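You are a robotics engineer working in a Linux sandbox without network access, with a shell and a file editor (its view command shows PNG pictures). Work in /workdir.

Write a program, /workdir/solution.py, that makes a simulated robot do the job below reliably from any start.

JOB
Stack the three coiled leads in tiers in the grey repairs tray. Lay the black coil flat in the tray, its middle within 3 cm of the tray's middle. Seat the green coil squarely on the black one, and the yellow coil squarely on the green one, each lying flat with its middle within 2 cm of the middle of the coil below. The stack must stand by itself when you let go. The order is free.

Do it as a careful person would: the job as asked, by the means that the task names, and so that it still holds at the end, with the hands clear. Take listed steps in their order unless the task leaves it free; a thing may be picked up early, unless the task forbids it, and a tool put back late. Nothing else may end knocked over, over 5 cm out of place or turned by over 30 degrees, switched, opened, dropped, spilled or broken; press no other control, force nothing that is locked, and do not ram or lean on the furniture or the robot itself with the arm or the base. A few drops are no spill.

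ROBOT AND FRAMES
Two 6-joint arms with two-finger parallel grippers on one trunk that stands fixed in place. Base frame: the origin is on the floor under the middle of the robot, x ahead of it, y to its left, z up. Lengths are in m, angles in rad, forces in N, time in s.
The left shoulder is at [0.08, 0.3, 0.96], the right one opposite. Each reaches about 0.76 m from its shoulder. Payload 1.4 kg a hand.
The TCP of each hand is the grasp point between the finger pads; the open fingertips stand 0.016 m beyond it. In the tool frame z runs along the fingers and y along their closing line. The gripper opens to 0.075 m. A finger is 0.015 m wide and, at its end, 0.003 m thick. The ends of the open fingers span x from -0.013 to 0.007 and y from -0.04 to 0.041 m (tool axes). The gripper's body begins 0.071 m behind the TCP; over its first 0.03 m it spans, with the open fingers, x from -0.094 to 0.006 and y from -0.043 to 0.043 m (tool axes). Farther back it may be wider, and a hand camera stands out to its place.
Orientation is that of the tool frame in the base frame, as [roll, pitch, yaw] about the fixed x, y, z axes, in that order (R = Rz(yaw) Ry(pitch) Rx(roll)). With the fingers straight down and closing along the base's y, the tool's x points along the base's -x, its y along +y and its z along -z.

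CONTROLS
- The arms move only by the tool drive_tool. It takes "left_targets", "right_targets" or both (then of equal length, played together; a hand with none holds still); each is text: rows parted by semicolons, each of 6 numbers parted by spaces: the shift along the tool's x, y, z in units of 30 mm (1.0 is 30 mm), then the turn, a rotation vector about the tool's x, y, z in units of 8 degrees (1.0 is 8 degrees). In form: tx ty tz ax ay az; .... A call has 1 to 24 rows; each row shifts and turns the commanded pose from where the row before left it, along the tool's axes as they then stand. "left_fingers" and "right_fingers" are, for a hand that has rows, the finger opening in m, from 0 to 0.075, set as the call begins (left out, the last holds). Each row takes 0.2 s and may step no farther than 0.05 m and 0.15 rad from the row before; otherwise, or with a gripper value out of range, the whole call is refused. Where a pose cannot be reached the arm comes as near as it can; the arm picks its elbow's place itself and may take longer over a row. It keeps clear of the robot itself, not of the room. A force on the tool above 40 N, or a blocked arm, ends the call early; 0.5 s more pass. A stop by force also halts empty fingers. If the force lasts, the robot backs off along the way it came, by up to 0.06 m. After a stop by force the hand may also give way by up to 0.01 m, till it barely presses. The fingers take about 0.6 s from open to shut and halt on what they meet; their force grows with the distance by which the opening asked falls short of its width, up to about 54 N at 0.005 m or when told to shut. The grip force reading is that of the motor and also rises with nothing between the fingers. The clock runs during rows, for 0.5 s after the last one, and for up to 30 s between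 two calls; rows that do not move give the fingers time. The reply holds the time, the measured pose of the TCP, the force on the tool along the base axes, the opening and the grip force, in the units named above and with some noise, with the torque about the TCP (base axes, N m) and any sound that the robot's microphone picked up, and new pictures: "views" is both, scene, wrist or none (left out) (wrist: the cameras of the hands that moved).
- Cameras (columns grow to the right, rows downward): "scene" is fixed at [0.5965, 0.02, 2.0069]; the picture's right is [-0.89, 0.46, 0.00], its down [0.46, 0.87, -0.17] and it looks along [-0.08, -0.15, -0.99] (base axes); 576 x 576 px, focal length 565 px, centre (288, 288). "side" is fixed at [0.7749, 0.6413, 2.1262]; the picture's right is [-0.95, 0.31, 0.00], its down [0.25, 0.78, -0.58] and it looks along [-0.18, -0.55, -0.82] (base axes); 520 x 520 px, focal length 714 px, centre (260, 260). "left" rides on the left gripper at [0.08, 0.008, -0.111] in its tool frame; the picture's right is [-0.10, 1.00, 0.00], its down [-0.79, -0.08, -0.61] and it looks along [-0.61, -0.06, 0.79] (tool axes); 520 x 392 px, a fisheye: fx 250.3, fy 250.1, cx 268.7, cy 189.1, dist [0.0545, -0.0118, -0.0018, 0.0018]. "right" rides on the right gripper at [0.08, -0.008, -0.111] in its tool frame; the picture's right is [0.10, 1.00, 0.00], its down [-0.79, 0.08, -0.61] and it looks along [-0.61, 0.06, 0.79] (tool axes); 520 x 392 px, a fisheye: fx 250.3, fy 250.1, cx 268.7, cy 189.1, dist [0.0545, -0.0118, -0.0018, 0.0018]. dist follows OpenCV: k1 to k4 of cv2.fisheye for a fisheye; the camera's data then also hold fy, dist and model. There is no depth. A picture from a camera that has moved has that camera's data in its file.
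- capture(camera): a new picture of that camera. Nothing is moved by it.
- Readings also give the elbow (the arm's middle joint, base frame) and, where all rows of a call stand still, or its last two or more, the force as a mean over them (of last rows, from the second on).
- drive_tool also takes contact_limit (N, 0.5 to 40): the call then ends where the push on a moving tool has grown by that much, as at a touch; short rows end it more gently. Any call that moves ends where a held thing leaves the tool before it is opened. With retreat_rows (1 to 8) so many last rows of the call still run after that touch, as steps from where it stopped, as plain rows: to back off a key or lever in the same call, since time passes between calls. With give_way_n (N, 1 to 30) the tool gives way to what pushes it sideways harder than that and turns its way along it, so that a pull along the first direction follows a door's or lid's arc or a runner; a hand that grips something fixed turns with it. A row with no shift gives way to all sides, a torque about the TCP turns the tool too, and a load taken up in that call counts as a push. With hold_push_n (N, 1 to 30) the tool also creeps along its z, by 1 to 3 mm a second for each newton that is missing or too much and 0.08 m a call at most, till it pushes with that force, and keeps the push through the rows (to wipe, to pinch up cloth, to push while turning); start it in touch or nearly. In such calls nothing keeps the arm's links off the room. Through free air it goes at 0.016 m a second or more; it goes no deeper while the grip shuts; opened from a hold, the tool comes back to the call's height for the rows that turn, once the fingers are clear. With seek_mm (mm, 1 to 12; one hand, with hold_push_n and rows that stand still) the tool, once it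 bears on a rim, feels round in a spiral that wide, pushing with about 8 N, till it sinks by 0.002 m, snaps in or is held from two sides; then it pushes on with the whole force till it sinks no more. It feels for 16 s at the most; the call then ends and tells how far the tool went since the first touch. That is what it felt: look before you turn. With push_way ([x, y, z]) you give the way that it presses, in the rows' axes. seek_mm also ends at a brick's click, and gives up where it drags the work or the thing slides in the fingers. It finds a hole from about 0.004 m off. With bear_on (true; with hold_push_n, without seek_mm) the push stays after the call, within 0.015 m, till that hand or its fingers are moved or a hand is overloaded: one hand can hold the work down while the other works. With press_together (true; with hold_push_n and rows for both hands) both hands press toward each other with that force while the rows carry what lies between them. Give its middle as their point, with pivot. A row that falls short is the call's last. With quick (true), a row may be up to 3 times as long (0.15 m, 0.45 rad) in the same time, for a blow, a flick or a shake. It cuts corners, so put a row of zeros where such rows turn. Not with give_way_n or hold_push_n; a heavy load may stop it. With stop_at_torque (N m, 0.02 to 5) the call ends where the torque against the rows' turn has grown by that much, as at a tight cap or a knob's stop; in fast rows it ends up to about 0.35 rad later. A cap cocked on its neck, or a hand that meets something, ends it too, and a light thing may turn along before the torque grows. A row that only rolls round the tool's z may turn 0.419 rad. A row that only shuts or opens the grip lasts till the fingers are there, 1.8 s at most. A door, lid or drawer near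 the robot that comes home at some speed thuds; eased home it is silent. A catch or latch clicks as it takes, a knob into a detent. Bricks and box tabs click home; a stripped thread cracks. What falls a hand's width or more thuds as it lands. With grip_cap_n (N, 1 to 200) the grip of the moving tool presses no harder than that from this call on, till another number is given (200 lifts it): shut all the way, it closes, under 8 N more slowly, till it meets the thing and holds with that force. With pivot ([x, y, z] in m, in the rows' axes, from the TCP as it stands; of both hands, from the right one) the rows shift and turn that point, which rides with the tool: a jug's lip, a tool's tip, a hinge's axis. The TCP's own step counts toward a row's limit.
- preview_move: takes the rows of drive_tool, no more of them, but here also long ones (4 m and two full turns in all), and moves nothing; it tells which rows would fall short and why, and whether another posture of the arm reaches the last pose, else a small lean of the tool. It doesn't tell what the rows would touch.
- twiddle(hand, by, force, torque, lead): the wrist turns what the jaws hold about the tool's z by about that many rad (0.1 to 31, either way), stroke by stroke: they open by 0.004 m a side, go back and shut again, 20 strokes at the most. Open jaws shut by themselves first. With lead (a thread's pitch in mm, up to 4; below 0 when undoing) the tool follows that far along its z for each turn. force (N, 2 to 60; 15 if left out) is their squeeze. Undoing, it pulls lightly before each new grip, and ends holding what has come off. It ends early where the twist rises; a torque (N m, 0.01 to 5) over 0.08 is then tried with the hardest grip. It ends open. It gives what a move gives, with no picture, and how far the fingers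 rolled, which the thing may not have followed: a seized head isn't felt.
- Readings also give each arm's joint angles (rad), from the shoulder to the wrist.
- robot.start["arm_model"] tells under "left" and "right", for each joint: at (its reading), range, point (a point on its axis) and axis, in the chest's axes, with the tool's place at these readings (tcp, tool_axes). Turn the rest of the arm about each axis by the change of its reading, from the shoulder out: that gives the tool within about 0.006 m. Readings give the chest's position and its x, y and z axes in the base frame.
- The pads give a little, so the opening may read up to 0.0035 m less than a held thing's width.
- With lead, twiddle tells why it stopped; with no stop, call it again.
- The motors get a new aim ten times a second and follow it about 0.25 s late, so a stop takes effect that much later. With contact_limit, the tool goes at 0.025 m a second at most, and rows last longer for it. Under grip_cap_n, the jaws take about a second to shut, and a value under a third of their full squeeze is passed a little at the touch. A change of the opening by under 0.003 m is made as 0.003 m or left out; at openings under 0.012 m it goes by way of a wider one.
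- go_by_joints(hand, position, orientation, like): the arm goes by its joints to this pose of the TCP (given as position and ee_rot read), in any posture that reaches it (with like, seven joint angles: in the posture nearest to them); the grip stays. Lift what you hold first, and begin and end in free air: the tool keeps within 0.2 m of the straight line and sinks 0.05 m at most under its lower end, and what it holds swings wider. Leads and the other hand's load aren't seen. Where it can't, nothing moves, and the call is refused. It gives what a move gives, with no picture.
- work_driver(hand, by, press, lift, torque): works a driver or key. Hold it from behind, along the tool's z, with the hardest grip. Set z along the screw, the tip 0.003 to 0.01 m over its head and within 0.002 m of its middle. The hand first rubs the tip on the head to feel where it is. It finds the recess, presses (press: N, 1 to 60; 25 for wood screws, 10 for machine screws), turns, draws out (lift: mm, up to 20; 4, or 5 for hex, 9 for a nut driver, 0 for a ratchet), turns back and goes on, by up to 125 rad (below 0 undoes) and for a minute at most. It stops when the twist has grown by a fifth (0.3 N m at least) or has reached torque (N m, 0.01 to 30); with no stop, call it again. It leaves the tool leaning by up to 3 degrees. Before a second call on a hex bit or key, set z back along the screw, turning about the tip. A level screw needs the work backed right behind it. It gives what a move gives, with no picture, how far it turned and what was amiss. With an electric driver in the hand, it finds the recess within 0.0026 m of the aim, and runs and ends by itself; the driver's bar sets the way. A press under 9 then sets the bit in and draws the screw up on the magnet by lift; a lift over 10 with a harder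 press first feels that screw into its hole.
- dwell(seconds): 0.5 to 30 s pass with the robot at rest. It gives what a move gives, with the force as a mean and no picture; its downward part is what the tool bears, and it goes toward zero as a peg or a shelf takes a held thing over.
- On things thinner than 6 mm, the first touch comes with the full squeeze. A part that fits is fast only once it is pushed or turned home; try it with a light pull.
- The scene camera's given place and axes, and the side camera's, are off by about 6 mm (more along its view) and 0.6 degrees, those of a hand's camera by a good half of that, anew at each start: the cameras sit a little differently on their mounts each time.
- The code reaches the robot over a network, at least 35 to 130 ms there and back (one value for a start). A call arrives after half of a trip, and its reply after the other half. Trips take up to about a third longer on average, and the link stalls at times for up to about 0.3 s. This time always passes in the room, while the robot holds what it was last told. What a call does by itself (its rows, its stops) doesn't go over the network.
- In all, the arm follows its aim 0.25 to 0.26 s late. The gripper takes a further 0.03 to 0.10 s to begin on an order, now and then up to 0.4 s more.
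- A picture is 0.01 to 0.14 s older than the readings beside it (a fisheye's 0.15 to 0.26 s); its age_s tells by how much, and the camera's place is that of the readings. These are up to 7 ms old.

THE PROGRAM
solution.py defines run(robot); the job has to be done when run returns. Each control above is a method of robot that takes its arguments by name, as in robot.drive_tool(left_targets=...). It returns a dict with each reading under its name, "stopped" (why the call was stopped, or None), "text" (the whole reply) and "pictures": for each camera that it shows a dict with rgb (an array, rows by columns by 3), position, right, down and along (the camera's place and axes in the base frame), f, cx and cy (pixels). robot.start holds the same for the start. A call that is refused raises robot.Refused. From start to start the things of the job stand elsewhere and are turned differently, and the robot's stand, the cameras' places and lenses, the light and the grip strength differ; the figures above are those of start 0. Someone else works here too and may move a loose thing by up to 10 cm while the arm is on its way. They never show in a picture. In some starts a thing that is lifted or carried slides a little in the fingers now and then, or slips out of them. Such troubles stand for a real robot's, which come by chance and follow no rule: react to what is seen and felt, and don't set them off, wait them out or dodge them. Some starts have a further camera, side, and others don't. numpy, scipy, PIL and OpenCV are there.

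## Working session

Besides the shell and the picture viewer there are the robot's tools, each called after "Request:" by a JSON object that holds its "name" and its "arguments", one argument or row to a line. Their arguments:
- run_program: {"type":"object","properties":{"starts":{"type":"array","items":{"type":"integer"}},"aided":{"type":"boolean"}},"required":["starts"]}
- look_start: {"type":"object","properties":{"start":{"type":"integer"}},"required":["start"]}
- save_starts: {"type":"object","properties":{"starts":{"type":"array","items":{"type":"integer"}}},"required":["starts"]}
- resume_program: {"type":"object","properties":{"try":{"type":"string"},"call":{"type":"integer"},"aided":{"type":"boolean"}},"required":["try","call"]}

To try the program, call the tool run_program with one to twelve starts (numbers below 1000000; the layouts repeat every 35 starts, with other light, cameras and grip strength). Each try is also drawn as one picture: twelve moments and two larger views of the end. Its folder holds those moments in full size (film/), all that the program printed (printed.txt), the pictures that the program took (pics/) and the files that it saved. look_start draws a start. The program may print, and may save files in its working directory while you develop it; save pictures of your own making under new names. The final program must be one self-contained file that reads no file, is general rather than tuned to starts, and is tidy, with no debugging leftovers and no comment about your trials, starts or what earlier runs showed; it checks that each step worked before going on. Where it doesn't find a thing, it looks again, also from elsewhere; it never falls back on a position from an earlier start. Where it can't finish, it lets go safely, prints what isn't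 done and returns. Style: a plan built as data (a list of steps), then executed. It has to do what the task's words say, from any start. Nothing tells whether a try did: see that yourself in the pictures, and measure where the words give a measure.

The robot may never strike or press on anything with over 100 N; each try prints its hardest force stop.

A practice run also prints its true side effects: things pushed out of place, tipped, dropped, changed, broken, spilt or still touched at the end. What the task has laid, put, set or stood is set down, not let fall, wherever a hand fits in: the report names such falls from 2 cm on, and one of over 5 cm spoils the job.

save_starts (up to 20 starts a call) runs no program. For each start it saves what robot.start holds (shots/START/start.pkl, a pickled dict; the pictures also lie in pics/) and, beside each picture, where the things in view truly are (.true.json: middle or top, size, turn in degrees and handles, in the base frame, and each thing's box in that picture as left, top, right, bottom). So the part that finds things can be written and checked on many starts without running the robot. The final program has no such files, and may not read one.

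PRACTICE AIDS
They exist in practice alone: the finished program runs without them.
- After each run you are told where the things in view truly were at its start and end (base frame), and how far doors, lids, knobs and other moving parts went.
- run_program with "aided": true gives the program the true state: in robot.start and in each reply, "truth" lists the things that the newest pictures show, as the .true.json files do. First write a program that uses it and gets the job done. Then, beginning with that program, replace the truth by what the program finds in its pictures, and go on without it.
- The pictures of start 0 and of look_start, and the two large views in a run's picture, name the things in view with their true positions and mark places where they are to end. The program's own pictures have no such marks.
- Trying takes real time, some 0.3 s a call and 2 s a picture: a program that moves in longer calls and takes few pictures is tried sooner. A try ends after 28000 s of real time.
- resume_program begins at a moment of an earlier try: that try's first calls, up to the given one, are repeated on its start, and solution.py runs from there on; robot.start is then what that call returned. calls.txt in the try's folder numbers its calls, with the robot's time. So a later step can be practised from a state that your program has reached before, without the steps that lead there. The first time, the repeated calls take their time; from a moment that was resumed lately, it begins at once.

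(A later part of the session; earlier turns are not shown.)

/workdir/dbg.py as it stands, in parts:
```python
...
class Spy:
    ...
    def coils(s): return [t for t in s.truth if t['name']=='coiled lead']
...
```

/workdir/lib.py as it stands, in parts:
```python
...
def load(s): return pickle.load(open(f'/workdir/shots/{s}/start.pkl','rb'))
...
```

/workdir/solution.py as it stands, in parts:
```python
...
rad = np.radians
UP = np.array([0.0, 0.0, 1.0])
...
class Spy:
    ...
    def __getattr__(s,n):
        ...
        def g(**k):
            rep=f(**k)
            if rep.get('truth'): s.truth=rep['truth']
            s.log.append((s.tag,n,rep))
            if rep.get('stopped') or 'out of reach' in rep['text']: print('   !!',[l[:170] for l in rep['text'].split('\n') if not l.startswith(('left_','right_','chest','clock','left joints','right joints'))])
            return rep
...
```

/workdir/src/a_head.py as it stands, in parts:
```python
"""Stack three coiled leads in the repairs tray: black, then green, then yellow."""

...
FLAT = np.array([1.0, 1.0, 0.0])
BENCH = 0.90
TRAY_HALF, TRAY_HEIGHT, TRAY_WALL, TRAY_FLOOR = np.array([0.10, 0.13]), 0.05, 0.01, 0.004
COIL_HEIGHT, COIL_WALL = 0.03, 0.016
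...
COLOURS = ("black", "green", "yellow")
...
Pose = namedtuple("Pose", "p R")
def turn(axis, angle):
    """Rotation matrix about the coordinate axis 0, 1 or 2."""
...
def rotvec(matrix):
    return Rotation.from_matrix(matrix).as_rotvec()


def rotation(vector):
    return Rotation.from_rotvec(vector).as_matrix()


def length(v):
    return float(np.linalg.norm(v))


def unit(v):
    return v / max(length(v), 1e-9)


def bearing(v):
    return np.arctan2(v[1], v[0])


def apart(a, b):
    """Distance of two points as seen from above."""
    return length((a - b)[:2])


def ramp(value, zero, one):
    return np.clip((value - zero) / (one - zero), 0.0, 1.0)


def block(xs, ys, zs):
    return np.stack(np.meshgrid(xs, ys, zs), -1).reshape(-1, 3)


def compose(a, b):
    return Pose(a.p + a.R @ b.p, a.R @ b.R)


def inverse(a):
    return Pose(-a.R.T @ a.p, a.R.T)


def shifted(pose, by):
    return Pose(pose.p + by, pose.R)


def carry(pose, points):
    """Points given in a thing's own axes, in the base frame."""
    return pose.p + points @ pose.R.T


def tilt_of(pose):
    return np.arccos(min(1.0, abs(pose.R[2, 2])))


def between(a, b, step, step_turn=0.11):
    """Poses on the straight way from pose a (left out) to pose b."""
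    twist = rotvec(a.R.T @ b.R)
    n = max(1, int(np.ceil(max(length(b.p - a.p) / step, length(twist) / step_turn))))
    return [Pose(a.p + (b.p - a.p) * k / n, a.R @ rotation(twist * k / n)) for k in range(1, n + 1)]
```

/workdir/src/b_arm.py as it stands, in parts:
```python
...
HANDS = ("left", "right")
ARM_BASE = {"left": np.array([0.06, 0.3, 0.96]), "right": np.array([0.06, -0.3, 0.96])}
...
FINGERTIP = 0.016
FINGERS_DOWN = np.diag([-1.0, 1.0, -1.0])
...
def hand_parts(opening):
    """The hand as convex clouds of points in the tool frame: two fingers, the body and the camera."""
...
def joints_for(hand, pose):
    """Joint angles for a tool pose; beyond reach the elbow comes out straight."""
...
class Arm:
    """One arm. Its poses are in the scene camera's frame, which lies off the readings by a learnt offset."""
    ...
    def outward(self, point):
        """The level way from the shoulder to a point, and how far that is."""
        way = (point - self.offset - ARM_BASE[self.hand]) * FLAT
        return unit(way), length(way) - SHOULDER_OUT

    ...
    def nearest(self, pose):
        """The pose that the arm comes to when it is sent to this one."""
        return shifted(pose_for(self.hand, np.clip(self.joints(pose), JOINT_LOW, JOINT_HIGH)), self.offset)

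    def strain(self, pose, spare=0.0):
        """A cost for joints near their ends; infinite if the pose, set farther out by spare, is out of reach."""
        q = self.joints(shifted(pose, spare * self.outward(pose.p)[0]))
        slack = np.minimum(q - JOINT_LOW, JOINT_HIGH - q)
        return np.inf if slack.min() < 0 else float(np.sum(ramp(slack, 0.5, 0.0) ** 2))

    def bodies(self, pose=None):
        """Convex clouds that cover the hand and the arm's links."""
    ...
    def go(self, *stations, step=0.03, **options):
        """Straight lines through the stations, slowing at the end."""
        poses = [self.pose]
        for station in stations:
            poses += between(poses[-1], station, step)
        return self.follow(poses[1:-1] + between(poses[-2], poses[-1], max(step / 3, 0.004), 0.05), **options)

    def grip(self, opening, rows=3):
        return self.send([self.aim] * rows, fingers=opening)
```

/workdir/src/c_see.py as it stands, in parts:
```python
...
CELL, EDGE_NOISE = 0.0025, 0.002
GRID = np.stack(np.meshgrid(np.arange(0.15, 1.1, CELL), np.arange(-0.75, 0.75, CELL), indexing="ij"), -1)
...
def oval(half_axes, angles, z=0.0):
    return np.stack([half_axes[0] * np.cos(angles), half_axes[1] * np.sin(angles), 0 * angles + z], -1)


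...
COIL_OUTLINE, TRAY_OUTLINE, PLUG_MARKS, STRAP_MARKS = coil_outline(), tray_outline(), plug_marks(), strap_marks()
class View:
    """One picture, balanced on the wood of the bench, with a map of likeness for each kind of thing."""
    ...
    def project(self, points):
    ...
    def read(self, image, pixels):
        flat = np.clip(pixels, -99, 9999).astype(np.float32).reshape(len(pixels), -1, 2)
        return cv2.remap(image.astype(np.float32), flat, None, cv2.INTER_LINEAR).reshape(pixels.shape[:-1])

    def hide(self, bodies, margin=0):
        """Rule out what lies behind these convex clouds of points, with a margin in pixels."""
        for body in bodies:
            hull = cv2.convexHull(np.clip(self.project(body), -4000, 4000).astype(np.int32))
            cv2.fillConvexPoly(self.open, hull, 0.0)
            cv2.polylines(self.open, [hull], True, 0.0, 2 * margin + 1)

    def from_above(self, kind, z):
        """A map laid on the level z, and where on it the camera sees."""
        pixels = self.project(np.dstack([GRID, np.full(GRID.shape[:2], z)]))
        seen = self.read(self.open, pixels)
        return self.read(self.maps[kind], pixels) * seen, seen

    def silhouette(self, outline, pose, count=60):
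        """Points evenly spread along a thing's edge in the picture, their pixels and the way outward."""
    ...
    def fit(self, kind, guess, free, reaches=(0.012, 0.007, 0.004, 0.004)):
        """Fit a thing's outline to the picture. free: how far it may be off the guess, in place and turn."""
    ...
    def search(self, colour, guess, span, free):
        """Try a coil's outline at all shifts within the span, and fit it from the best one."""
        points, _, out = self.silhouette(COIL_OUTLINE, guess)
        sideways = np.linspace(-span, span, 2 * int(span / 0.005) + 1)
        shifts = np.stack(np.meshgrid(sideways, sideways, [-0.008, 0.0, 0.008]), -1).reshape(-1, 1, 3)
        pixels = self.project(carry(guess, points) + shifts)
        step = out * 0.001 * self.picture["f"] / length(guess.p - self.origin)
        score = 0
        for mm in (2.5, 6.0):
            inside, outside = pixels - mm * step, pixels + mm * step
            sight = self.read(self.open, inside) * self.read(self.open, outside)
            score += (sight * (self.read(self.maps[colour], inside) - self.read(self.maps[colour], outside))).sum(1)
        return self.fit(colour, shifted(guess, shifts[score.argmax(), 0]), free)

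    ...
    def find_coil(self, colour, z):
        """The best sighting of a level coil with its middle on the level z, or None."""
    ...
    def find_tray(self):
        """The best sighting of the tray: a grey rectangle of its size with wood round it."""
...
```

```bash
cd /workdir; cat > src/d_plan.py <<'E'


# ---------------------------------------------------------------- what is known of the bench

SURE = 0.55
COIL_UNDERSIDE = oval(COIL_MIDLINE + COIL_WALL / 2, rad(np.arange(0.0, 360, 10)), -COIL_HEIGHT / 2)


class Bench:
    """The tray, the coils (upper ones last) and the bare wood round them, as last seen."""

    def __init__(self):
        self.tray, self.coils, self.view = None, {}, None
        self.to_bare_edge = self.to_clutter = None

    def missing(self):
        return [colour for colour in COLOURS if colour not in self.coils] + ["tray"] * (self.tray is None)

    def lay(self, colour, pose):
        self.coils.pop(colour, None)
        self.coils[colour] = pose

    def cover(self, colour):
        """The coils that lie on this one."""
        order = list(self.coils)
        return [other for other in order[order.index(colour) + 1:]
                if apart(self.coils[other].p, self.coils[colour].p) < 2 * COIL_MIDLINE.min()]

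    def beyond_tray(self, points):
        return (np.abs((points - self.tray.p) @ self.tray.R)[..., :2] - TRAY_HALF).max(-1)

    def resting(self, pose, lower):
        """How a coil comes to lie at this place: on the lowest plane that clears all that is under its wall."""
        ring = oval(COIL_MIDLINE, rad(np.arange(0.0, 360, 4))) @ pose.R.T * FLAT
        beyond = self.beyond_tray(pose.p + ring)
        level = BENCH + np.select([beyond < -TRAY_WALL, beyond < 0], [TRAY_FLOOR, TRAY_HEIGHT], 0.0)
        for other in lower:
            offsets = (pose.p + ring - other.p) * FLAT
            top = other.p[2] + (COIL_HEIGHT / 2 - offsets @ other.R[:, 2]) / other.R[2, 2]
            level = np.where(np.linalg.norm(offsets, axis=1) < COIL_REACH - 0.002, np.maximum(level, top), level)
        dx, dy, z = linprog(UP, A_ub=-(ring + UP), b_ub=-level, bounds=[(-1, 1), (-1, 1), (0, 2)]).x
        normal = unit(np.array([-dx, -dy, 1.0]))
        tip = rotation(unit(np.cross(UP, normal)) * np.arccos(normal[2]))
        return Pose(np.r_[pose.p[:2], z + COIL_HEIGHT / 2 / normal[2]], tip @ turn(2, bearing(pose.R[:, 0])))

    def survey(self, view, wanted):
        """Find the wanted things in a picture. A coil that lies hidden under another is taken to be there still."""
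        if "tray" in wanted:
            tray, before = view.find_tray(), self.tray
            self.tray = tray.pose if tray and tray.quality > SURE and tray.shown > 0.5 else None
            if before and self.tray and apart(before.p, self.tray.p) > 0.008:
                for colour, coil in self.coils.items():
                    if apart(coil.p, before.p) < 0.06:
                        self.coils[colour] = shifted(coil, self.tray.p - before.p)
        for colour in [c for c in [*reversed(self.coils), *self.missing()] if c in wanted and c != "tray"]:
            known = self.coils.get(colour)
            found = view.find_coil(colour, known.p[2] if known else BENCH + COIL_HEIGHT / 2)
            covered = known and self.cover(colour)
            if found and found.quality > (0.75 if covered else SURE):
                moved = apart(found.pose.p, known.p) if known else np.inf
                if moved > 0.04 and not covered:
                    self.lay(colour, found.pose)
                elif moved > 0.012 or not covered:
                    self.coils[colour] = found.pose
            elif not covered:
                self.coils.pop(colour, None)
                continue
            view.hide([carry(self.coils[colour], COIL_OUTLINE)])
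        if self.tray:
            lower = []
            for colour, coil in self.coils.items():
                for _ in range(3):
                    ray, rest = coil.p - view.origin, self.resting(coil, lower)
                    coil = Pose(view.origin + ray * (rest.p[2] - view.origin[2]) / ray[2], rest.R)
                self.coils[colour] = coil
                lower.append(coil)

    def chart(self, view):
        """Map the bare wood, and the clutter: whatever is bulky and neither wood, tray nor coil."""
        self.view = view
        ground = np.dstack([GRID, np.full(GRID.shape[:2], BENCH)])
        pixels = view.project(ground)
        other = (view.read(view.maps["wood"], pixels) < 0.5).astype(np.uint8)
        for outline, pose in [(TRAY_OUTLINE, self.tray)] + [(COIL_OUTLINE, coil) for coil in self.coils.values()]:
            shade = np.zeros(view.open.shape, np.uint8)
            cv2.fillConvexPoly(shade, cv2.convexHull(view.project(carry(pose, outline)).astype(np.int32)), 1)
            other[view.read(cv2.dilate(shade, np.ones((7, 7))), pixels) > 0] = 0
        self.to_bare_edge, self.to_clutter = (
            CELL * cv2.distanceTransform(1 - cv2.morphologyEx(mask, cv2.MORPH_OPEN, np.ones((size, size))),
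                                         cv2.DIST_L2, 5)
            for mask, size in ((other, 2), (other * (view.read(view.open, pixels) > 0.5).astype(np.uint8), 9)))

    def room(self, points, but=None):
        """The least gap between these points and the tray's wall or any coil but the one named."""
        wall = np.abs(self.beyond_tray(points) + TRAY_WALL / 2) - TRAY_WALL / 2
        gaps = [np.maximum(wall, points[..., 2] - BENCH - TRAY_HEIGHT).min()]
        for colour, coil in self.coils.items():
            if colour != but:
                x, y, z = np.moveaxis((points - coil.p) @ coil.R, -1, 0)
                gaps.append(np.maximum(np.hypot(x, y) - COIL_REACH, z - COIL_HEIGHT / 2).min())
        return min(gaps)

    def clutter_room(self, points):
        """The same for the clutter, taken to be a little higher than the tray."""
        cells = np.clip(((points[..., :2] - GRID[0, 0]) / CELL).astype(int), 0, np.array(GRID.shape[:2]) - 1)
        return np.maximum(self.to_clutter[cells[..., 0], cells[..., 1]], points[..., 2] - BENCH - 0.06).min()

    def bare_spots(self, colour):
        """Places on the bench where this coil could be laid down clear of everything."""
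        spots = np.c_[GRID[::8, ::8].reshape(-1, 2), self.to_bare_edge[::8, ::8].ravel()]
        spots = spots[spots[:, 2] > COIL_REACH + 0.012] * FLAT + (BENCH + COIL_HEIGHT / 2) * UP
        return [spot for spot in spots if self.room(spot - COIL_HEIGHT * UP, colour) > COIL_REACH + 0.025]


# ---------------------------------------------------------------- choosing a move

OPEN_TO_TAKE, OPEN_TO_LEAVE = 0.040, 0.032
GRIP_HEIGHT, HOVER = 0.008, 0.045
PITCHES = rad((15, 26, 35, 42, 47))
HAND_TO_TAKE, HAND_TO_LEAVE, HAND_SHUT = (np.vstack(hand_parts(w)) for w in (OPEN_TO_TAKE, OPEN_TO_LEAVE, 0.0))

Landing = namedtuple("Landing", "cost above down")
Move = namedtuple("Move", "cost steps")
NO_LANDING, NO_MOVE = Landing(np.inf, None, None), Move(np.inf, [])


def cheapest(options, default):
    return min(options, key=lambda option: option[0], default=default)


def crowding(bench, points, but=None):
    """A cost for coming near the bench top, the tray, a coil or the clutter."""
    gap = bench.room(points, but)
    return (np.inf if gap < -0.002 else 3 * ramp(gap, 0.02, 0.0) ** 2) + 3 * ramp(bench.clutter_room(points), 0.02, 0.0)


def wall_grasp(angle, side, pitch):
    """The tool's pose, in a coil's axes, with one finger on either side of its wall."""
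    point = oval(COIL_MIDLINE, angle, GRIP_HEIGHT)
    heading = bearing(point[:2] / COIL_MIDLINE ** 2) + side * np.pi / 2
    return Pose(point, turn(2, heading) @ turn(1, -pitch) @ FINGERS_DOWN)


def grasps(bench, arm, colour, coil):
    """For each side and pitch of the hand, the best place on the wall: away from plugs, straps and leads."""
    for side in (-1, 1):
        for pitch in PITCHES:
            options = []
            for degrees in range(-128, 129, 8):
                grasp = wall_grasp(rad(90.0 + degrees), side, pitch)
                tool = compose(coil, grasp)
                cost = arm.strain(tool, 0.006) + arm.strain(shifted(tool, HOVER * UP), 0.003)
                if cost < np.inf and carry(tool, HAND_TO_TAKE)[:, 2].min() > BENCH:
                    cost += np.interp(abs(degrees), (16, 40, 50, 64, 72, 90, 108, 116, 128),
                                      (0.0, 1.3, 0.9, 0.1, 0.2, 1.0, 0.2, 0.3, 1.5))
                    cost += crowding(bench, carry(tool, HAND_TO_TAKE), colour) + ((pitch - rad(32)) / rad(22)) ** 2
                    options.append((cost, grasp))
            cost, grasp = cheapest(options, (np.inf, None))
            if cost < np.inf:
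                yield cost, grasp


def landing(bench, arm, colour, grasp, seat, spare):
    """The best way to lay a held coil on a seat. Where the arm is too short, the coil comes in with its far side up."""
    out, _ = arm.outward(seat)
    heel = seat - COIL_MIDLINE.mean() * out - COIL_HEIGHT / 2 * UP
    rim = BENCH + TRAY_HEIGHT + COIL_HEIGHT / 2 - seat[2] if bench.beyond_tray(seat) < 0 else 0.0
    rise = (max(rim, 0.0) + 0.02) * UP
    tips = [rotation(np.cross(out, UP) * rad(tilt)) for tilt in range(0, 29, 2)]

    def flattest(yaw, lift):
        for tip in tips:
            coil = Pose(heel + tip @ (seat - heel) + lift, tip @ turn(2, yaw))
            strain = arm.strain(compose(coil, grasp), spare)
            if strain < np.inf:
                return coil, strain
        return None, np.inf

    options = []
    for heading in bearing(out) + rad(np.arange(-80, 81, 10)):
        yaw = heading - bearing(-grasp.R[:, 0] + grasp.R[:, 2])
        down, strain = flattest(yaw, 0 * UP)
        above, strain_above = flattest(yaw, rise) if down else (None, np.inf)
        if above:
            cost = (strain + strain_above) / 2 + tilt_of(down) / rad(3) + tilt_of(above) / rad(12)
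            cost += crowding(bench, carry(compose(down, grasp), HAND_TO_LEAVE), colour)
            options.append(Landing(cost, above, down))
    return cheapest([option._replace(cost=option.cost + 3 * ramp(
        bench.view.share_hidden(arm.bodies(compose(option.above, grasp)), option.above), 0.35, 0.8))
        for option in sorted(options, key=lambda option: option.cost)[:6]], NO_LANDING)


def transfer(bench, arm, colour, coil, seat):
    """The best way for one hand to take a coil and lay it on a seat: cost, grasp and landing."""
    best = np.inf, None, NO_LANDING
    if arm.outward(coil.p)[1] < 0.66 and arm.outward(seat)[1] < 0.72:
        for cost, grasp in sorted(grasps(bench, arm, colour, coil), key=lambda option: option[0]):
            if cost < best[0]:
                way = landing(bench, arm, colour, grasp, seat, 0.008)
                best = cheapest([best, (cost + way.cost, grasp, way)], None)
    return best


def carry_steps(arm, colour, grasp, target):
    return [("take", arm, colour, grasp), ("lay", arm, colour, target)]


def direct_move(bench, arms, colour, seat, target):
    options = [(*transfer(bench, arm, colour, bench.coils[colour], seat), arm) for arm in arms]
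    cost, grasp, _, arm = cheapest(options, None)
    return Move(cost, carry_steps(arm, colour, grasp, target)) if cost < np.inf else NO_MOVE


def relay_move(bench, arms, colour, seat):
    """Lay the coil on bare wood, where the arm that is nearer to the seat can take it anew."""
    coil, moves = bench.coils[colour], []
    first, second = (min(arms, key=lambda arm: arm.outward(point)[1]) for point in (coil.p, seat))

    def awkward(spot):
        return (sum(max(arm.outward(spot)[1] - 0.5, 0.0) ** 2 * 100 for arm in (first, second)) + apart(spot, coil.p)
                + 0.7 * ramp(bench.room(spot - COIL_HEIGHT * UP, colour), 0.16, 0.09))

    spots = sorted((spot for spot in bench.bare_spots(colour) if apart(spot, coil.p) > 0.04), key=awkward)
    for _ in range(4):
        if spots:
            cost, grasp, way = transfer(bench, first, colour, coil, spots[0])
            if cost < np.inf:
                laid = Pose(spots[0], turn(2, bearing(way.down.R[:, 0])))
                moves.append(Move(cost + transfer(bench, second, colour, laid, seat)[0] + 1.0,
                                  carry_steps(first, colour, grasp, spots[0])))
            spots = [spot for spot in spots if apart(spot, spots[0]) > 0.035]
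    return cheapest(moves, NO_MOVE)


def hook_pose(way, heading, pitch, roll):
    """The tool's pose, from a coil's middle, with the shut fingertips just inside the wall on the side it is to go."""
    R = turn(2, heading) @ turn(1, -pitch) @ turn(2, roll) @ FINGERS_DOWN
    return Pose(0.040 * way + (COIL_HEIGHT / 2 - 0.005) * UP - FINGERTIP * R[:, 2], R)


def drawing_move(bench, arms, colour):
    """Hook a coil that lies too far for a grasp and draw it nearer."""
    coil, moves = bench.coils[colour], []
    arm = min(arms, key=lambda arm: arm.outward(coil.p)[1])
    out, distance = arm.outward(coil.p)
    for veer in rad((0, -15, 15, -30, 30, -45, 45)):
        way = -turn(2, veer) @ out
        for stroke in np.array([1.0, 0.6]) * np.clip((distance - 0.55) / np.cos(veer), 0.05, 0.12):
            trail = np.linspace(0, stroke, 5)[:, None, None] * way
            if bench.room(carry(coil, COIL_UNDERSIDE) + trail[1:], colour) < 0.004:
                continue
            for heading in bearing(out) + rad((0, -15, 15)):
                for roll in rad((0, -30, 30, -55, 55, -75, 75, -95, 95)):
                    for pitch in rad(np.arange(40, 83, 3)):
                        hook = hook_pose(way, heading, pitch, roll)
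                        tool = shifted(hook, coil.p)
                        if arm.strain(tool, 0.004) + arm.strain(shifted(tool, 0.03 * UP)) < np.inf:
                            points = carry(tool, HAND_SHUT)
                            cost = (pitch / rad(10) + abs(roll) / rad(60) + abs(veer) / rad(25) - 25 * stroke
                                    + 300 * max(BENCH + 0.012 - points[:, 2].min(), 0.0)
                                    + 300 * max(0.012 - bench.room(points + trail, colour), 0.0))
                            moves.append(Move(cost, [("draw", arm, colour, hook, stroke * way)]))
                            break
    return cheapest(moves, NO_MOVE)


def next_move(bench, arms, colour, seat, target):
    """The next move that brings a coil toward its seat."""
    move = direct_move(bench, arms, colour, seat, target)
    if move.cost > 5:
        move = cheapest([move, relay_move(bench, arms, colour, seat)], None)
    return move if move.cost < np.inf else drawing_move(bench, arms, colour)


def seat_on(bench, arms, below):
    """Where a coil's middle is to go: on the middle of what is below, a little nearer if that is a long reach."""
    base = bench.tray if below == "tray" else bench.coils[below]
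    out, distance = min((arm.outward(base.p) for arm in arms), key=lambda o: o[1])
    nearer = ramp(distance, 0.56, 0.60) * (0.015 if below == "tray" else 0.004)
    z = BENCH + TRAY_FLOOR + COIL_HEIGHT / 2 if below == "tray" else base.p[2] + COIL_HEIGHT
    return np.r_[(base.p - nearer * out)[:2], z]
E
python - <<'E'
s=open('/workdir/src/c_see.py').read()
s=s.replace('''    def from_above(self''','''    def share_hidden(self, bodies, coil):
        """How much of a coil's rim these convex clouds would hide."""
        hulls = [cv2.convexHull(self.project(body).astype(np.float32)) for body in bodies]
        rim = self.project(carry(coil, oval(COIL_MIDLINE + 0.006, rad(np.arange(0.0, 360, 20)))))
        return np.mean([any(cv2.pointPolygonTest(hull, (x, y), True) > -4 for hull in hulls) for x, y in rim])

    def from_above(self''')
open('/workdir/src/c_see.py','w').write(s)
E
cat > t6.py <<'E'
exec(open('lib.py').read())
class Fake: pass
def describe(st):
    if st[0]=='draw':
        R=st[3].R;g=np.degrees(np.arccos(-R[2,2]));return 'draw%s g%.0f roll%.0f %.0fmm'%(st[1].hand[0],g,np.degrees(np.arctan2(R[2,1],-R[2,0])),length(st[4])*1e3)
def sim(s,rng=None):
    r=Fake();r.start=load(s);arms=[Arm(r,h) for h in HANDS];b=Bench();v=View(r.start['pictures']['scene'])
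    v.hide([x for a in arms for x in a.bodies()],3) if s%35 not in (2,15) else None
    b.survey(v,b.missing())
    if b.missing(): print(s,'missing',b.missing());return
    b.chart(v);out=[];t0=time.time()
    if rng is not None:
        a=rng.uniform(0,6.28);c=shifted(b.coils['yellow'],rng.uniform(.05,.1)*np.array([np.cos(a),np.sin(a),0]))
        if b.room(carry(c,COIL_UNDERSIDE),'yellow')>0.005: b.coils['yellow']=c
    yd=arms[1].outward(b.coils['yellow'].p)[1]
    for colour,below in zip(COLOURS,('tray','black','green')):
        line=[]
        for k in range(7):
            seat=seat_on(b,arms,below);m=next_move(b,arms,colour,seat,below)
            if not m.steps: line.append('STUCK');break
            st=m.steps[0]
            if st[0]=='draw':
                pts=carry(shifted(st[3],b.coils[colour].p),HAND_SHUT)
                line.append(describe(st)+' gap%.0f low%.0f'%(1e3*b.room(pts+np.linspace(0,1,5)[:,None,None]*st[4],colour),1e3*(pts[:,2].min()-BENCH)));b.lay(colour,shifted(b.coils[colour],st[4]*.85));continue
            tgt=m.steps[1][3];final=isinstance(tgt,str);sp=seat if final else tgt
            w=landing(b,st[1],colour,st[3],sp,0.008)
            line.append('%s%s p%.0f t%.0f/%.0f c%.1f'%('' if final else 'via',st[1].hand[0].upper(),np.degrees(np.arccos(-st[3].R[2,2])),np.degrees(tilt_of(w.down)),np.degrees(tilt_of(w.above)),m.cost))
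            b.lay(colour,Pose(sp,turn(2,bearing(w.down.R[:,0]))))
            if final: break
        out.append(', '.join(line))
    print('%2d y%.2f'%(s,yd),' | '.join(out),'%.0fs'%(time.time()-t0),flush=True)
if __name__=='__main__':
    for s in eval(sys.argv[1]): sim(s,np.random.default_rng(s) if len(sys.argv)>2 else None)
E
python t6.py 'range(0,35,2)' > o1.txt 2>&1 & python t6.py 'range(1,35,2)' > o2.txt 2>&1; wait; sort -n o1.txt o2.txt
```

```text
 0 y0.70 L p47 t0/4 c4.2 | R p35 t0/0 c1.8 | drawr g52 roll-30 120mm gap56 low17, R p47 t0/0 c1.7 1s
 1 y0.69 L p47 t0/0 c1.2 | R p42 t0/0 c1.8 | drawr g52 roll0 120mm gap24 low16, R p42 t0/0 c1.7 1s
 2 y0.60 R p35 t0/0 c3.8 | R p15 t0/0 c2.7 | R p47 t0/0 c6.3 1s
 3 y0.73 L p42 t0/0 c0.5 | R p42 t0/0 c1.7 | drawr g55 roll55 120mm gap42 low20, R p47 t0/0 c1.9 1s
 4 y0.72 L p47 t0/0 c2.3 | R p47 t2/6 c6.6 | drawr g55 roll55 120mm gap103 low20, R p47 t6/10 c5.5 2s
 5 y0.72 L p42 t0/2 c0.7 | R p42 t0/0 c1.6 | drawr g46 roll95 120mm gap45 low22, R p47 t0/0 c1.8 1s
 6 y0.67 L p42 t0/0 c0.5 | R p35 t0/0 c1.5 | drawr g49 roll0 119mm gap77 low20, R p42 t0/0 c1.6 1s
 7 y0.68 L p35 t0/0 c0.2 | R p35 t0/0 c1.6 | drawr g49 roll0 120mm gap118 low20, R p42 t0/0 c1.8 1s
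 8 y0.73 viaL p47 t0/0 c3.5, R p42 t0/6 c1.4 | R p47 t0/2 c2.6 | drawr g49 roll95 120mm gap39 low22, R p47 t0/0 c2.7 2s
 9 y0.71 L p47 t0/4 c2.2 | R p42 t0/0 c1.6 | drawr g52 roll55 120mm gap97 low20, R p47 t0/0 c1.8 1s
10 y0.70 L p26 t0/0 c0.1 | R p47 t0/0 c3.2 | drawr g52 roll30 120mm gap19 low17, R p47 t0/0 c2.2 1s
11 y0.72 L p42 t0/2 c0.8 | R p26 t0/0 c2.1 | drawr g55 roll-55 120mm gap18 low20, R p47 t0/0 c2.3 1s
12 y0.71 L p42 t0/0 c2.2 | R p42 t0/0 c1.8 | drawr g52 roll55 120mm gap49 low20, R p47 t0/0 c1.7 1s
13 y0.72 L p47 t0/6 c4.9 | R p26 t0/0 c3.8 | drawr g55 roll-55 120mm gap37 low20, R p47 t0/0 c3.0 1s
14 y0.62 L p42 t0/2 c4.1 | R p35 t0/0 c1.7 | R p47 t0/0 c2.0 0s
15 y0.61 L p35 t0/6 c4.1 | R p42 t0/0 c4.6 | R p47 t0/0 c1.7 0s
16 y0.67 L p35 t0/4 c2.6 | R p35 t0/0 c1.7 | drawr g49 roll0 118mm gap86 low20, R p42 t0/0 c1.7 1s
17 y0.74 L p47 t14/18 c8.1 | R p47 t14/18 c7.5 | drawr g52 roll95 120mm gap57 low22, drawr g43 roll0 90mm gap140 low20, R p47 t16/18 c8.2 4s
18 y0.75 L p47 t0/4 c1.7 | viaR p47 t0/0 c6.6, L p47 t2/4 c3.3 | drawr g61 roll75 120mm gap114 low21, drawr g43 roll0 102mm gap174 low20, viaR p42 t0/0 c4.4, L p47 t2/4 c2.9 4s
19 y0.73 L p47 t0/4 c1.4 | R p47 t0/0 c1.8 | drawr g58 roll55 120mm gap17 low20, R p47 t0/0 c3.1 1s
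20 y0.70 L p47 t0/4 c1.4 | R p42 t0/0 c1.7 | drawr g52 roll-30 120mm gap47 low17, R p47 t0/0 c1.9 1s
21 y0.69 L p42 t0/0 c0.5 | L p42 t0/0 c4.7 | drawr g52 roll0 120mm gap136 low16, R p47 t0/0 c1.8 1s
22 y0.71 L p35 t0/0 c0.0 | R p47 t0/4 c2.8 | drawr g52 roll55 120mm gap80 low20, R p47 t2/4 c2.9 1s
23 y0.70 L p35 t0/0 c0.7 | viaR p35 t0/0 c3.0, L p42 t0/0 c2.0 | drawr g52 roll30 120mm gap145 low17, viaR p47 t0/0 c3.7, L p42 t0/0 c2.3 2s
24 y0.69 L p47 t0/0 c1.8 | R p47 t8/12 c6.2 | drawr g52 roll0 120mm gap103 low16, R p47 t12/14 c6.6 1s
25 y0.62 L p47 t0/4 c2.5 | R p26 t0/0 c2.0 | R p47 t0/0 c2.0 0s
26 y0.64 R p35 t0/0 c2.4 | R p26 t0/0 c2.5 | drawr g43 roll0 94mm gap21 low20, R p47 t0/0 c1.7 1s
27 y0.73 L p47 t0/2 c1.3 | R p47 t0/4 c2.6 | drawr g58 roll55 120mm gap98 low20, drawr g40 roll0 83mm gap148 low21, R p47 t2/4 c3.0 1s
28 y0.62 L p42 t0/0 c0.4 | L p35 t0/0 c6.0 | R p47 t6/8 c7.6 1s
29 y0.58 L p42 t0/0 c0.6 | R p42 t0/0 c4.7 | R p42 t0/0 c2.0 0s
30 y0.72 L p47 t0/2 c2.3 | R p26 t0/0 c1.8 | drawr g55 roll-55 120mm gap37 low20, R p47 t0/0 c2.8 1s
31 y0.72 L p42 t0/0 c1.2 | R p42 t0/2 c2.0 | drawr g55 roll55 120mm gap85 low20, R p47 t0/0 c2.1 1s
32 y0.67 L p42 t0/0 c4.1 | R p42 t0/0 c2.0 | drawr g49 roll0 120mm gap22 low20, R p42 t0/0 c1.8 1s
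33 y0.69 L p47 t0/0 c0.6 | R p47 t0/0 c3.6 | drawr g52 roll0 120mm gap123 low16, R p47 t0/0 c2.4 1s
34 y0.73 L p35 t0/2 c0.4 | R p42 t0/0 c2.1 | drawr g52 roll-75 120mm gap12 low21, drawr g40 roll0 77mm gap44 low21, R p42 t0/0 c1.7 1s
```

```bash
cd /workdir; python - <<'E'
s=open('src/c_see.py').read()
s=s.replace('''        sideways = np.linspace(-span, span, 2 * int(span / 0.005) + 1)
        shifts = np.stack(np.meshgrid(sideways, sideways, [-0.008, 0.0, 0.008]), -1).reshape(-1, 1, 3)
''','''        shifts = block(*(0.005 * np.arange(-n, n + 1) for n in np.round(np.array(span) / 0.005)))[:, None]
''')
open('src/c_see.py','w').write(s)
s=open('src/d_plan.py').read()
s=s.replace('''        self.to_bare_edge = self.to_clutter = None
''','''        self.to_bare_edge = self.to_clutter = None
        self.failed = []
''')
s=s.replace('''def wall_grasp(''','''def tried_before(bench, tool):
    """A cost for a pose like one that has already failed."""
    return 2.0 * sum(length(tool.p - old.p) < 0.025 and length(rotvec(tool.R.T @ old.R)) < 0.35 for old in bench.failed)


def wall_grasp(''')
s=s.replace('''                cost = arm.strain(tool, 0.006) + arm.strain(shifted(tool, HOVER * UP), 0.003)
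                if cost < np.inf and carry(tool, HAND_TO_TAKE)[:, 2].min() > BENCH:
''','''                ahead = unit(tool.R[:, 2] * FLAT) @ arm.outward(tool.p)[0]
                cost = arm.strain(tool, 0.006) + arm.strain(shifted(tool, HOVER * UP), 0.003) if ahead > -0.2 else np.inf
                if cost < np.inf and carry(tool, HAND_TO_TAKE)[:, 2].min() > BENCH:
                    cost += 1.5 * ramp(ahead, 0.6, -0.2) + tried_before(bench, tool)
''')
s=s.replace('''def landing(bench, arm, colour, grasp, seat, spare):''','''def landing(bench, arm, colour, grasp, seat, spare, yaws=None):''')
s=s.replace('''    for heading in bearing(out) + rad(np.arange(-80, 81, 10)):
        yaw = heading - bearing(-grasp.R[:, 0] + grasp.R[:, 2])
''','''    for yaw in yaws or bearing(out) + rad(np.arange(-80, 81, 10)) - bearing(grasp.R[:, 2] - grasp.R[:, 0]):
''')
s=s.replace('''                            cost = (pitch / rad(10) + abs(roll) / rad(60) + abs(veer) / rad(25) - 25 * stroke
''','''                            cost = (pitch / rad(10) + abs(roll) / rad(60) + abs(veer) / rad(25) - 25 * stroke
                                    + tried_before(bench, tool)
''')
open('src/d_plan.py','w').write(s)
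E
cat > src/e_run.py <<'E'


# ---------------------------------------------------------------- doing it

PARKED = {hand: Pose(np.array([0.21, base[1], 1.0]), FINGERS_DOWN) for hand, base in ARM_BASE.items()}
Load = namedtuple("Load", "colour grasp origin")


class Worker:
    """Carries out the steps. Each returns whether it worked."""

    def __init__(self, robot):
        self.robot, self.bench = robot, Bench()
        self.arms = [Arm(robot, hand) for hand in HANDS]
        self.load = None

    def look(self, camera="scene"):
        picture = self.robot.capture(camera=camera)["pictures"][camera]
        riding = [arm for arm in self.arms if arm.hand == camera]
        view = View(picture, riding[0].offset if riding else 0.0)
        if riding:
            view.hide(riding[0].bodies()[:3], 5)
        else:
            view.hide([body for arm in self.arms for body in arm.bodies()], 4)
        return view

    def travel(self, arm, goal, fingers=None):
        """Up, across and down again, on the lowest way that is clear."""
        start, load, bench = arm.pose, self.load, self.bench
        cloud = np.vstack(hand_parts(arm.opening if fingers is None else fingers)
                          + ([carry(inverse(load.grasp), COIL_UNDERSIDE)] if load else []))
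        ways = []
        for z in np.arange(min(start.p[2], goal.p[2]), 1.1, 0.01):
            ends = [shifted(pose, max(z - pose.p[2], 0.0) * UP) for pose in (start, goal)]
            points = np.array([carry(arm.nearest(pose), cloud) for pose in ends[:1] + between(*ends, 0.012)])
            gap = points[..., 2].min() - BENCH - TRAY_HEIGHT - COIL_HEIGHT
            if bench.tray and bench.view:
                gap = min(bench.room(points, load and load.colour), bench.clutter_room(points),
                          points[..., 2].min() - BENCH)
            ways.append((-gap, ends))
            if gap > 0.016:
                break
        return arm.go(*cheapest(ways, None)[1], goal, fingers=fingers)

    def park(self):
        for arm in self.arms:
            if length(arm.pose.p - PARKED[arm.hand].p) > 0.05:
                self.travel(arm, PARKED[arm.hand], OPEN_TO_LEAVE)

    def survey(self):
        """Look at the whole bench with the arms drawn back."""
        bench = self.bench
        self.park()
        view = self.look()
        bench.survey(view, ("tray",) + COLOURS)
        if not bench.missing():
            bench.chart(view)
        return not bench.missing()

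    def unchanged(self, view, names):
        """Whether these things still lie where they did, as far as they can be seen."""
        for name in names:
            known = self.bench.tray if name == "tray" else self.bench.coils[name]
            seen = view.fit(name, known, (0.01, 0.01, 1e-4, 1e-3, 1e-3, 0.02))
            if seen.shown > 0.3 and (seen.quality < 0.35 or apart(seen.pose.p, known.p) > 0.008):
                return False
        return True

    def approach(self, arm, colour, goal, rise, fingers):
        """Hover over the goal, and set the hand right by its own camera."""
        coil, hover = self.bench.coils[colour], shifted(goal, rise * UP)
        if not self.travel(arm, hover, fingers) or not self.unchanged(self.look(), ("tray", colour)):
            return False
        spot = compose(inverse(coil), goal).p
        for _ in range(3):
            seen = self.look(arm.hand).search(colour, coil, (0.03, 0.03, 0.01), (0.01, 0.01, 0.008, 0.06, 0.06, 0.03))
            if seen.quality < SURE or seen.shown < 0.35:
                return False
            arm.offset = (arm.offset + goal.p - carry(seen.pose, spot)) * [1.0, 1.0, 0.7]
            if apart(arm.pose.p, hover.p) < 0.006:
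                break
            if not arm.go(hover, step=0.012):
                return False
        return arm.strain(goal) < np.inf

    def take(self, arm, colour, grasp):
        coil = self.bench.coils[colour]
        goal = compose(coil, shifted(grasp, 0.002 * unit(grasp.p * FLAT)))
        if self.approach(arm, colour, goal, HOVER, OPEN_TO_TAKE):
            if arm.go(goal, step=0.012, free=False) and arm.pose.p[2] < goal.p[2] + 0.008:
                arm.grip(0.0, 4)
                if self.holding(arm):
                    self.load = Load(colour, shifted(grasp, (arm.pose.p[2] - goal.p[2]) * UP), coil)
                    return True
                arm.grip(OPEN_TO_LEAVE)
            self.bench.failed.append(goal)
        return False

    def holding(self, arm):
        return 0.6 * COIL_WALL < arm.opening < 1.5 * COIL_WALL

    def lay(self, arm, colour, target):
        bench, grasp = self.bench, self.load.grasp
        seat = seat_on(bench, self.arms, target) if isinstance(target, str) else target
        way = landing(bench, arm, colour, grasp, seat, 0.004)
        if way.above and self.travel(arm, compose(way.above, grasp)) and self.holding(arm):
            for _ in range(3):
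                expected = compose(arm.pose, inverse(grasp))
                seen = self.look().search(colour, expected, (0.025, 0.025, 0), (0.01, 0.01, 1e-3, 0.02, 0.02, 0.05))
                if seen.quality > SURE and seen.shown > 0.25:
                    arm.offset = arm.offset + (seen.pose.p - expected.p) * FLAT
                yaws = [bearing(way.down.R[:, 0]) + rad(change) for change in (0, -8, 8)]
                way = landing(bench, arm, colour, grasp, seat, 0.002, yaws[:1])
                way = way if way.above else landing(bench, arm, colour, grasp, seat, 0.002, yaws)
                if not way.above or apart(arm.pose.p, compose(way.above, grasp).p) < 0.005:
                    break
                if not arm.go(compose(way.above, grasp), step=0.01):
                    break
            if way.above and self.holding(arm):
                return self.set_down(arm, way.down)
        self.put_back(arm)
        return False

    def set_down(self, arm, coil):
        """Lower the held coil until it bears, ease the grip so that it settles flat, open and rise."""
        load = self.load
        tool = compose(coil, load.grasp)
        arm.go(shifted(tool, 0.012 * UP), step=0.015, free=False)
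        arm.go(shifted(tool, -0.006 * UP), step=0.006, free=False)
        down = arm.pose.p[2] < tool.p[2] + 0.012
        width = arm.opening
        for ease in np.arange(0.0035, 0.028 * tilt_of(coil) + 0.001, 0.0035):
            arm.grip(width + ease, 1)
        arm.grip(OPEN_TO_LEAVE)
        self.load = None
        self.bench.lay(load.colour, coil)
        arm.go(shifted(arm.pose, 0.04 * UP), step=0.015, free=False)
        return down

    def put_back(self, arm):
        load = self.load
        if self.holding(arm):
            self.travel(arm, shifted(compose(load.origin, load.grasp), 0.03 * UP))
        if self.holding(arm):
            self.set_down(arm, load.origin)
        else:
            self.load = None
            self.bench.coils.pop(load.colour)

    def draw(self, arm, colour, hook, stroke):
        goal = shifted(hook, self.bench.coils[colour].p)
        if not self.approach(arm, colour, goal, 0.03, 0.0):
            return False
        self.bench.failed.append(goal)
        pressed = shifted(goal, -0.015 * UP)
        drawn = arm.go(pressed, step=0.01, free=False) and arm.go(shifted(pressed, stroke), step=0.01, free=False)
        arm.go(shifted(arm.pose, 0.045 * UP - 0.05 * stroke), step=0.015, free=False)
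        self.bench.coils[colour] = shifted(self.bench.coils[colour], stroke)
        return drawn

    def seated(self, colour, below):
        bench = self.bench
        coil, base = bench.coils[colour], bench.tray if below == "tray" else bench.coils[below]
        return (apart(coil.p, base.p) < (0.025 if below == "tray" else 0.014) and tilt_of(coil) < rad(4)
                and abs(coil.p[2] - seat_on(bench, self.arms, below)[2]) < 0.008)


PLAN = [("black", "tray"), ("green", "black"), ("yellow", "green")]
MOST_MOVES = 16


def run(robot):
    worker = Worker(robot)
    for _ in range(MOST_MOVES):
        if not worker.survey():
            print("Not found:", worker.bench.missing())
            return
        open_steps = [step for step in PLAN if not worker.seated(*step)]
        if not open_steps:
            print("Done.")
            return
        colour, below = open_steps[0]
        move = next_move(worker.bench, worker.arms, colour, seat_on(worker.bench, worker.arms, below), below)
        if not move.steps:
            print("No way to", colour)
            return
        all(getattr(worker, action)(*details) for action, *details in move.steps)
    print("Not done")
E
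cat > dbg.py <<'E'


import pickle,functools
np.set_printoptions(precision=3,suppress=True,linewidth=170)
LOG=[];S={'truth':None,'pic':0,'n':0,'clock':0}
def mm(v): return str(np.round(np.asarray(v)*1e3).astype(int).tolist()).replace(',','')
class Spy:
    def __init__(s,r): s.r=r;s.start=r.start;s.Refused=r.Refused;S['truth']=r.start.get('truth')
    def __getattr__(s,n):
        f=getattr(s.r,n)
        def g(**k):
            rep=f(**k);S['n']+=1;S['clock']=rep.get('clock',S['clock'])
            if n=='capture' and rep.get('truth') and k['camera']=='scene': S['truth']=rep['truth']
            if n!='capture': S['rep']=rep
            odd=[l[:200] for l in rep['text'].split('\n') if n!='capture' and l and not l.startswith(('left_','right_','chest','clock','left joints','right joints','truth','Picture','picture'))]
            if rep.get('stopped') or 'out of reach' in rep['text'] or any('thud' in l or 'sound' in l for l in odd): print('      !! call',S['n'],odd)
            return rep
        return g
def true_near(p,name='coiled lead'):
    ts=[t for t in S['truth'] or [] if t['name']==name and 'centre' in t]
    if not ts: return ''
    t=min(ts,key=lambda t:length(np.array(t['centre'])-p));return 'T%s tilt %s'%(mm(t['centre']),t.get('tilt'))
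def wrap(cls,name,before=None,after=None):
    f=getattr(cls,name)
    def g(self,*a,**k):
        if before: before(self,*a,**k)
        r=f(self,*a,**k)
        if after: after(self,r,*a,**k)
        return r
    setattr(cls,name,g)
def a_survey(w,r,*a):
    b=w.bench;print('SURVEY call',S['n'],'t%.0f'%S['clock'],'tray',b.tray and mm(b.tray.p[:2]),true_near(b.tray.p,'repairs tray') if b.tray else '',*['| %s %s t%.0f %s'%(c,mm(p.p),np.degrees(tilt_of(p)),true_near(p.p)) for c,p in b.coils.items()])
wrap(Worker,'survey',after=a_survey)
def b_take(w,arm,c,g): print(' TAKE',arm.hand,c,'angle %.0f pitch %.0f reach %.3f'%(np.degrees(bearing(g.p)),np.degrees(tilt_of(g)),arm.outward(w.bench.coils[c].p)[1]))
def a_take(w,r,arm,c,g): print('   take ->',r,'w',arm.opening,'err',mm(arm.pose.p-compose(w.bench.coils[c],g).p),'read z',mm(arm.reading.p[2]),'F',S['rep'][arm.hand+'_force'])
wrap(Worker,'take',b_take,a_take)
wrap(Worker,'lay',lambda w,arm,c,t:print(' LAY',arm.hand,c,t),lambda w,r,*a:print('   lay ->',r))
wrap(Worker,'set_down',lambda w,arm,c:print('   set_down',mm(c.p),'tilt %.0f'%np.degrees(tilt_of(c)),'reach %.3f'%arm.outward(c.p)[1],'offset',mm(arm.offset)))
wrap(Worker,'put_back',lambda w,arm:print('   PUT BACK w',arm.opening))
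wrap(Worker,'draw',lambda w,arm,c,h,s:print(' DRAW',arm.hand,c,'pitch %.0f roll %.0f'%(np.degrees(tilt_of(h)),np.degrees(np.arctan2(h.R[2,1],-h.R[2,0]))),mm(s),'reach %.3f'%arm.outward(w.bench.coils[c].p)[1]),lambda w,r,*a:print('   draw ->',r))
wrap(Worker,'unchanged',after=lambda w,r,*a:r or print('   CHANGED'))
def a_go(arm,r,*st,**k):
    if not k.get('free',True) or k.get('step',1)<.02 or length(arm.pose.p-st[-1].p)>.008: print('     go',mm(st[-1].p),'err',mm(arm.pose.p-st[-1].p),'F',S['rep'][arm.hand+'_force'],'w',arm.opening,'' if r else 'FALSE')
wrap(Arm,'go',after=a_go)
def a_search(v,r,c,g,*a):
    print('    see@%d'%S['n'],'wrist' if 'dist' in v.picture else 'scene',c,'d',mm(r.pose.p-g.p),np.degrees(rotvec(r.pose.R@g.R.T)).round(),'q%.2f s%.2f'%r[1:],'' if 'dist' in v.picture else mm(r.pose.p)+true_near(r.pose.p))
    im=np.ascontiguousarray(v.picture['rgb'][...,::-1]).copy();m=v.open<.5;im[m]=im[m]*.75+np.array([60,0,60])
    for pose,col in ((g,(255,200,0)),(r.pose,(0,0,255))):
        for q in v.silhouette(COIL_OUTLINE,pose)[1][::1 if 'dist' in v.picture else 2]: im[min(max(int(q[1]+.5),0),im.shape[0]-1),min(max(int(q[0]+.5),0),im.shape[1]-1)]=col
    cv2.imwrite('fit_%03d.jpg'%S['n'],im,[1,97])
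    LOG.append(('search',S['n'],{k:x for k,x in v.picture.items() if k!='rgb'},v.origin,np.packbits(m),c,tuple(g),a,tuple(r.pose),r[1:],S['truth']))
wrap(View,'search',after=a_search)
real_run=run
def run(robot):
    try: real_run(Spy(robot))
    finally:
        pickle.dump(LOG,open('log.pkl','wb'));print('END calls',S['n'],'clock',S['clock']);print('\n'*3000)
E
cat > mk.sh <<'E'
cd /workdir; cat src/a_head.py src/b_arm.py src/c_see.py src/d_plan.py src/e_run.py $1 > solution.py; python -c "import solution"
E
sh mk.sh dbg.py; python - <<'E'
exec(open('/workdir/lib.py').read())
for x in (.18,.21,.25):
    q=joints_for('left',Pose(np.array([x,.3,1.]),FINGERS_DOWN));print(q)
E
```

```text
[ 0.     -0.4104  2.0692  1.4827  0.     -0.    ]
[ 0.     -0.2948  1.9958  1.4406  0.     -0.    ]
[ 0.     -0.1426  1.8783  1.4059  0.     -0.    ]
```

Request:
{"name": "run_program", "arguments": {
  "starts": [0,5],
  "aided": true
}}

```text
start 0: the program ran to its end; ended at 149 s after 83 calls; force stops 0; side effects: none; picture: runs/010_start0/film.png
truly, at the start (base frame, m): coiled lead middle [0.558, 0.142, 0.915], turned -176.0 degrees; repairs tray top [0.533, -0.1, 0.904], turned -90.0 degrees; coiled lead middle [0.491, -0.32, 0.915], turned -101.0 degrees; coiled lead middle [0.772, -0.352, 0.915], turned 140.0 degrees; offcut of cable middle [0.438, -0.553, 0.883]; repairs tray middle [0.533, -0.1, 0.925], turned -90.0 degrees; channel four level knob middle [0.616, 0.419, 0.944], turned to 110.0 degrees (shut 0.0, open 270.0); channel three level knob middle [0.616, 0.469, 0.944], turned to 160.0 degrees (shut 0.0, open 270.0); channel four bass knob middle [0.659, 0.419, 0.944], turned to 70.0 degrees (shut 0.0, open 270.0); channel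 two level knob middle [0.616, 0.519, 0.944], turned to 135.0 degrees (shut 0.0, open 270.0); channel three bass knob middle [0.659, 0.469, 0.944], turned to 110.0 degrees (shut 0.0, open 270.0); channel one level knob middle [0.616, 0.569, 0.944], turned to 70.0 degrees (shut 0.0, open 270.0); channel four treble knob middle [0.702, 0.419, 0.944], turned to 135.0 degrees (shut 0.0, open 270.0); small mixer middle [0.678, 0.494, 0.917], turned -90.0 degrees; channel two bass knob middle [0.659, 0.519, 0.944], turned to 160.0 degrees (shut 0.0, open 270.0); case lid middle [0.182, -0.667, 1.06], turned to 0.0 degrees (shut 0.0, open 88.0)
truly, at the end (base frame, m): coiled lead middle [0.54, -0.105, 0.919], turned -109.0 degrees; repairs tray top [0.54, -0.123, 0.904], turned -92.0 degrees; coiled lead middle [0.539, -0.106, 0.95], turned -143.0 degrees; coiled lead middle [0.539, -0.107, 0.98], turned 142.0 degrees; offcut of cable middle [0.438, -0.553, 0.883]; case lid middle [0.182, -0.667, 1.06], turned to 0.0 degrees (shut 0.0, open 88.0); repairs tray middle [0.54, -0.123, 0.925], turned -92.0 degrees; rear case latch middle [0.271, -0.676, 1.174], turned to -0.0 degrees (shut 0.0, open 80.0); channel four level knob middle [0.616, 0.419, 0.944], turned to 110.0 degrees (shut 0.0, open 270.0); channel three level knob middle [0.616, 0.469, 0.944], turned to 160.0 degrees (shut 0.0, open 270.0)
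truly, parts that move: channel four level knob turns from 0 (shut) to 270 (open) degrees: 110 at the start, 110 to 110 on the way, 110 at the end; channel three level knob turns from 0 (shut) to 270 (open) degrees: 160 at the start, 160 to 160 on the way, 160 at the end; channel four bass knob turns from 0 (shut) to 270 (open) degrees: 70 at the start, 70 to 70 on the way, 70 at the end; channel two level knob turns from 0 (shut) to 270 (open) degrees: 135 at the start, 135 to 135 on the way, 135 at the end; channel three bass knob turns from 0 (shut) to 270 (open) degrees: 110 at the start, 110 to 110 on the way, 110 at the end; channel one level knob turns from 0 (shut) to 270 (open) degrees: 70 at the start, 70 to 70 on the way, 70 at the end; channel four treble knob turns from 0 (shut) to 270 (open) degrees: 135 at the start, 135 to 135 on the way, 135 at the end; channel two bass knob turns from 0 (shut) to 270 (open) degrees: 160 at the start, 160 to 160 on the way, 160 at the end

start 5: the program ran to its end; ended at 99 s after 62 calls; force stops 0; side effects: repair tray was pushed out of place; picture: runs/010_start5/film.png
truly, at the start (base frame, m): coiled lead middle [0.511, 0.267, 0.915], turned 33.0 degrees; repairs tray top [0.57, -0.041, 0.904], turned -90.0 degrees; coiled lead middle [0.503, -0.342, 0.915], turned -17.0 degrees; coiled lead middle [0.797, -0.287, 0.915], turned 137.0 degrees; offcut of cable middle [0.438, -0.603, 0.883]; repairs tray middle [0.57, -0.041, 0.925], turned -90.0 degrees; channel four level knob middle [0.653, 0.477, 0.944], turned to 110.0 degrees (shut 0.0, open 270.0); channel three level knob middle [0.653, 0.527, 0.944], turned to 160.0 degrees (shut 0.0, open 270.0); channel four bass knob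 middle [0.696, 0.477, 0.944], turned to 70.0 degrees (shut 0.0, open 270.0); channel two level knob middle [0.653, 0.577, 0.944], turned to 135.0 degrees (shut 0.0, open 270.0)
truly, at the end (base frame, m): coiled lead middle [0.635, -0.239, 0.919], turned 65.0 degrees; repairs tray top [0.639, -0.238, 0.904], turned -91.0 degrees; coiled lead middle [0.64, -0.24, 0.95], turned -133.0 degrees; coiled lead middle [0.805, -0.289, 0.915], turned 144.0 degrees; offcut of cable middle [0.438, -0.603, 0.883]; case lid middle [0.182, -0.717, 1.06], turned to 0.0 degrees (shut 0.0, open 88.0); repairs tray middle [0.639, -0.238, 0.925], turned -91.0 degrees
truly, parts that move: channel four level knob turns from 0 (shut) to 270 (open) degrees: 110 at the start, 110 to 110 on the way, 110 at the end; channel three level knob turns from 0 (shut) to 270 (open) degrees: 160 at the start, 160 to 160 on the way, 160 at the end; channel four bass knob turns from 0 (shut) to 270 (open) degrees: 70 at the start, 70 to 70 on the way, 70 at the end; channel two level knob turns from 0 (shut) to 270 (open) degrees: 135 at the start, 135 to 135 on the way, 135 at the end; channel four treble knob turns from 0 (shut) to 270 (open) degrees: 135 at the start, 135 to 135 on the way, 135 at the end; channel three bass knob turns from 0 (shut) to 270 (open) degrees: 110 at the start, 110 to 110 on the way, 110 at the end; channel three treble knob turns from 0 (shut) to 270 (open) degrees: 70 at the start, 70 to 70 on the way, 70 at the end; channel four input slides from 0 (shut) to 0 (open) mm: -0 at the start, -0 to -0 on the way, -0 at the end
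```

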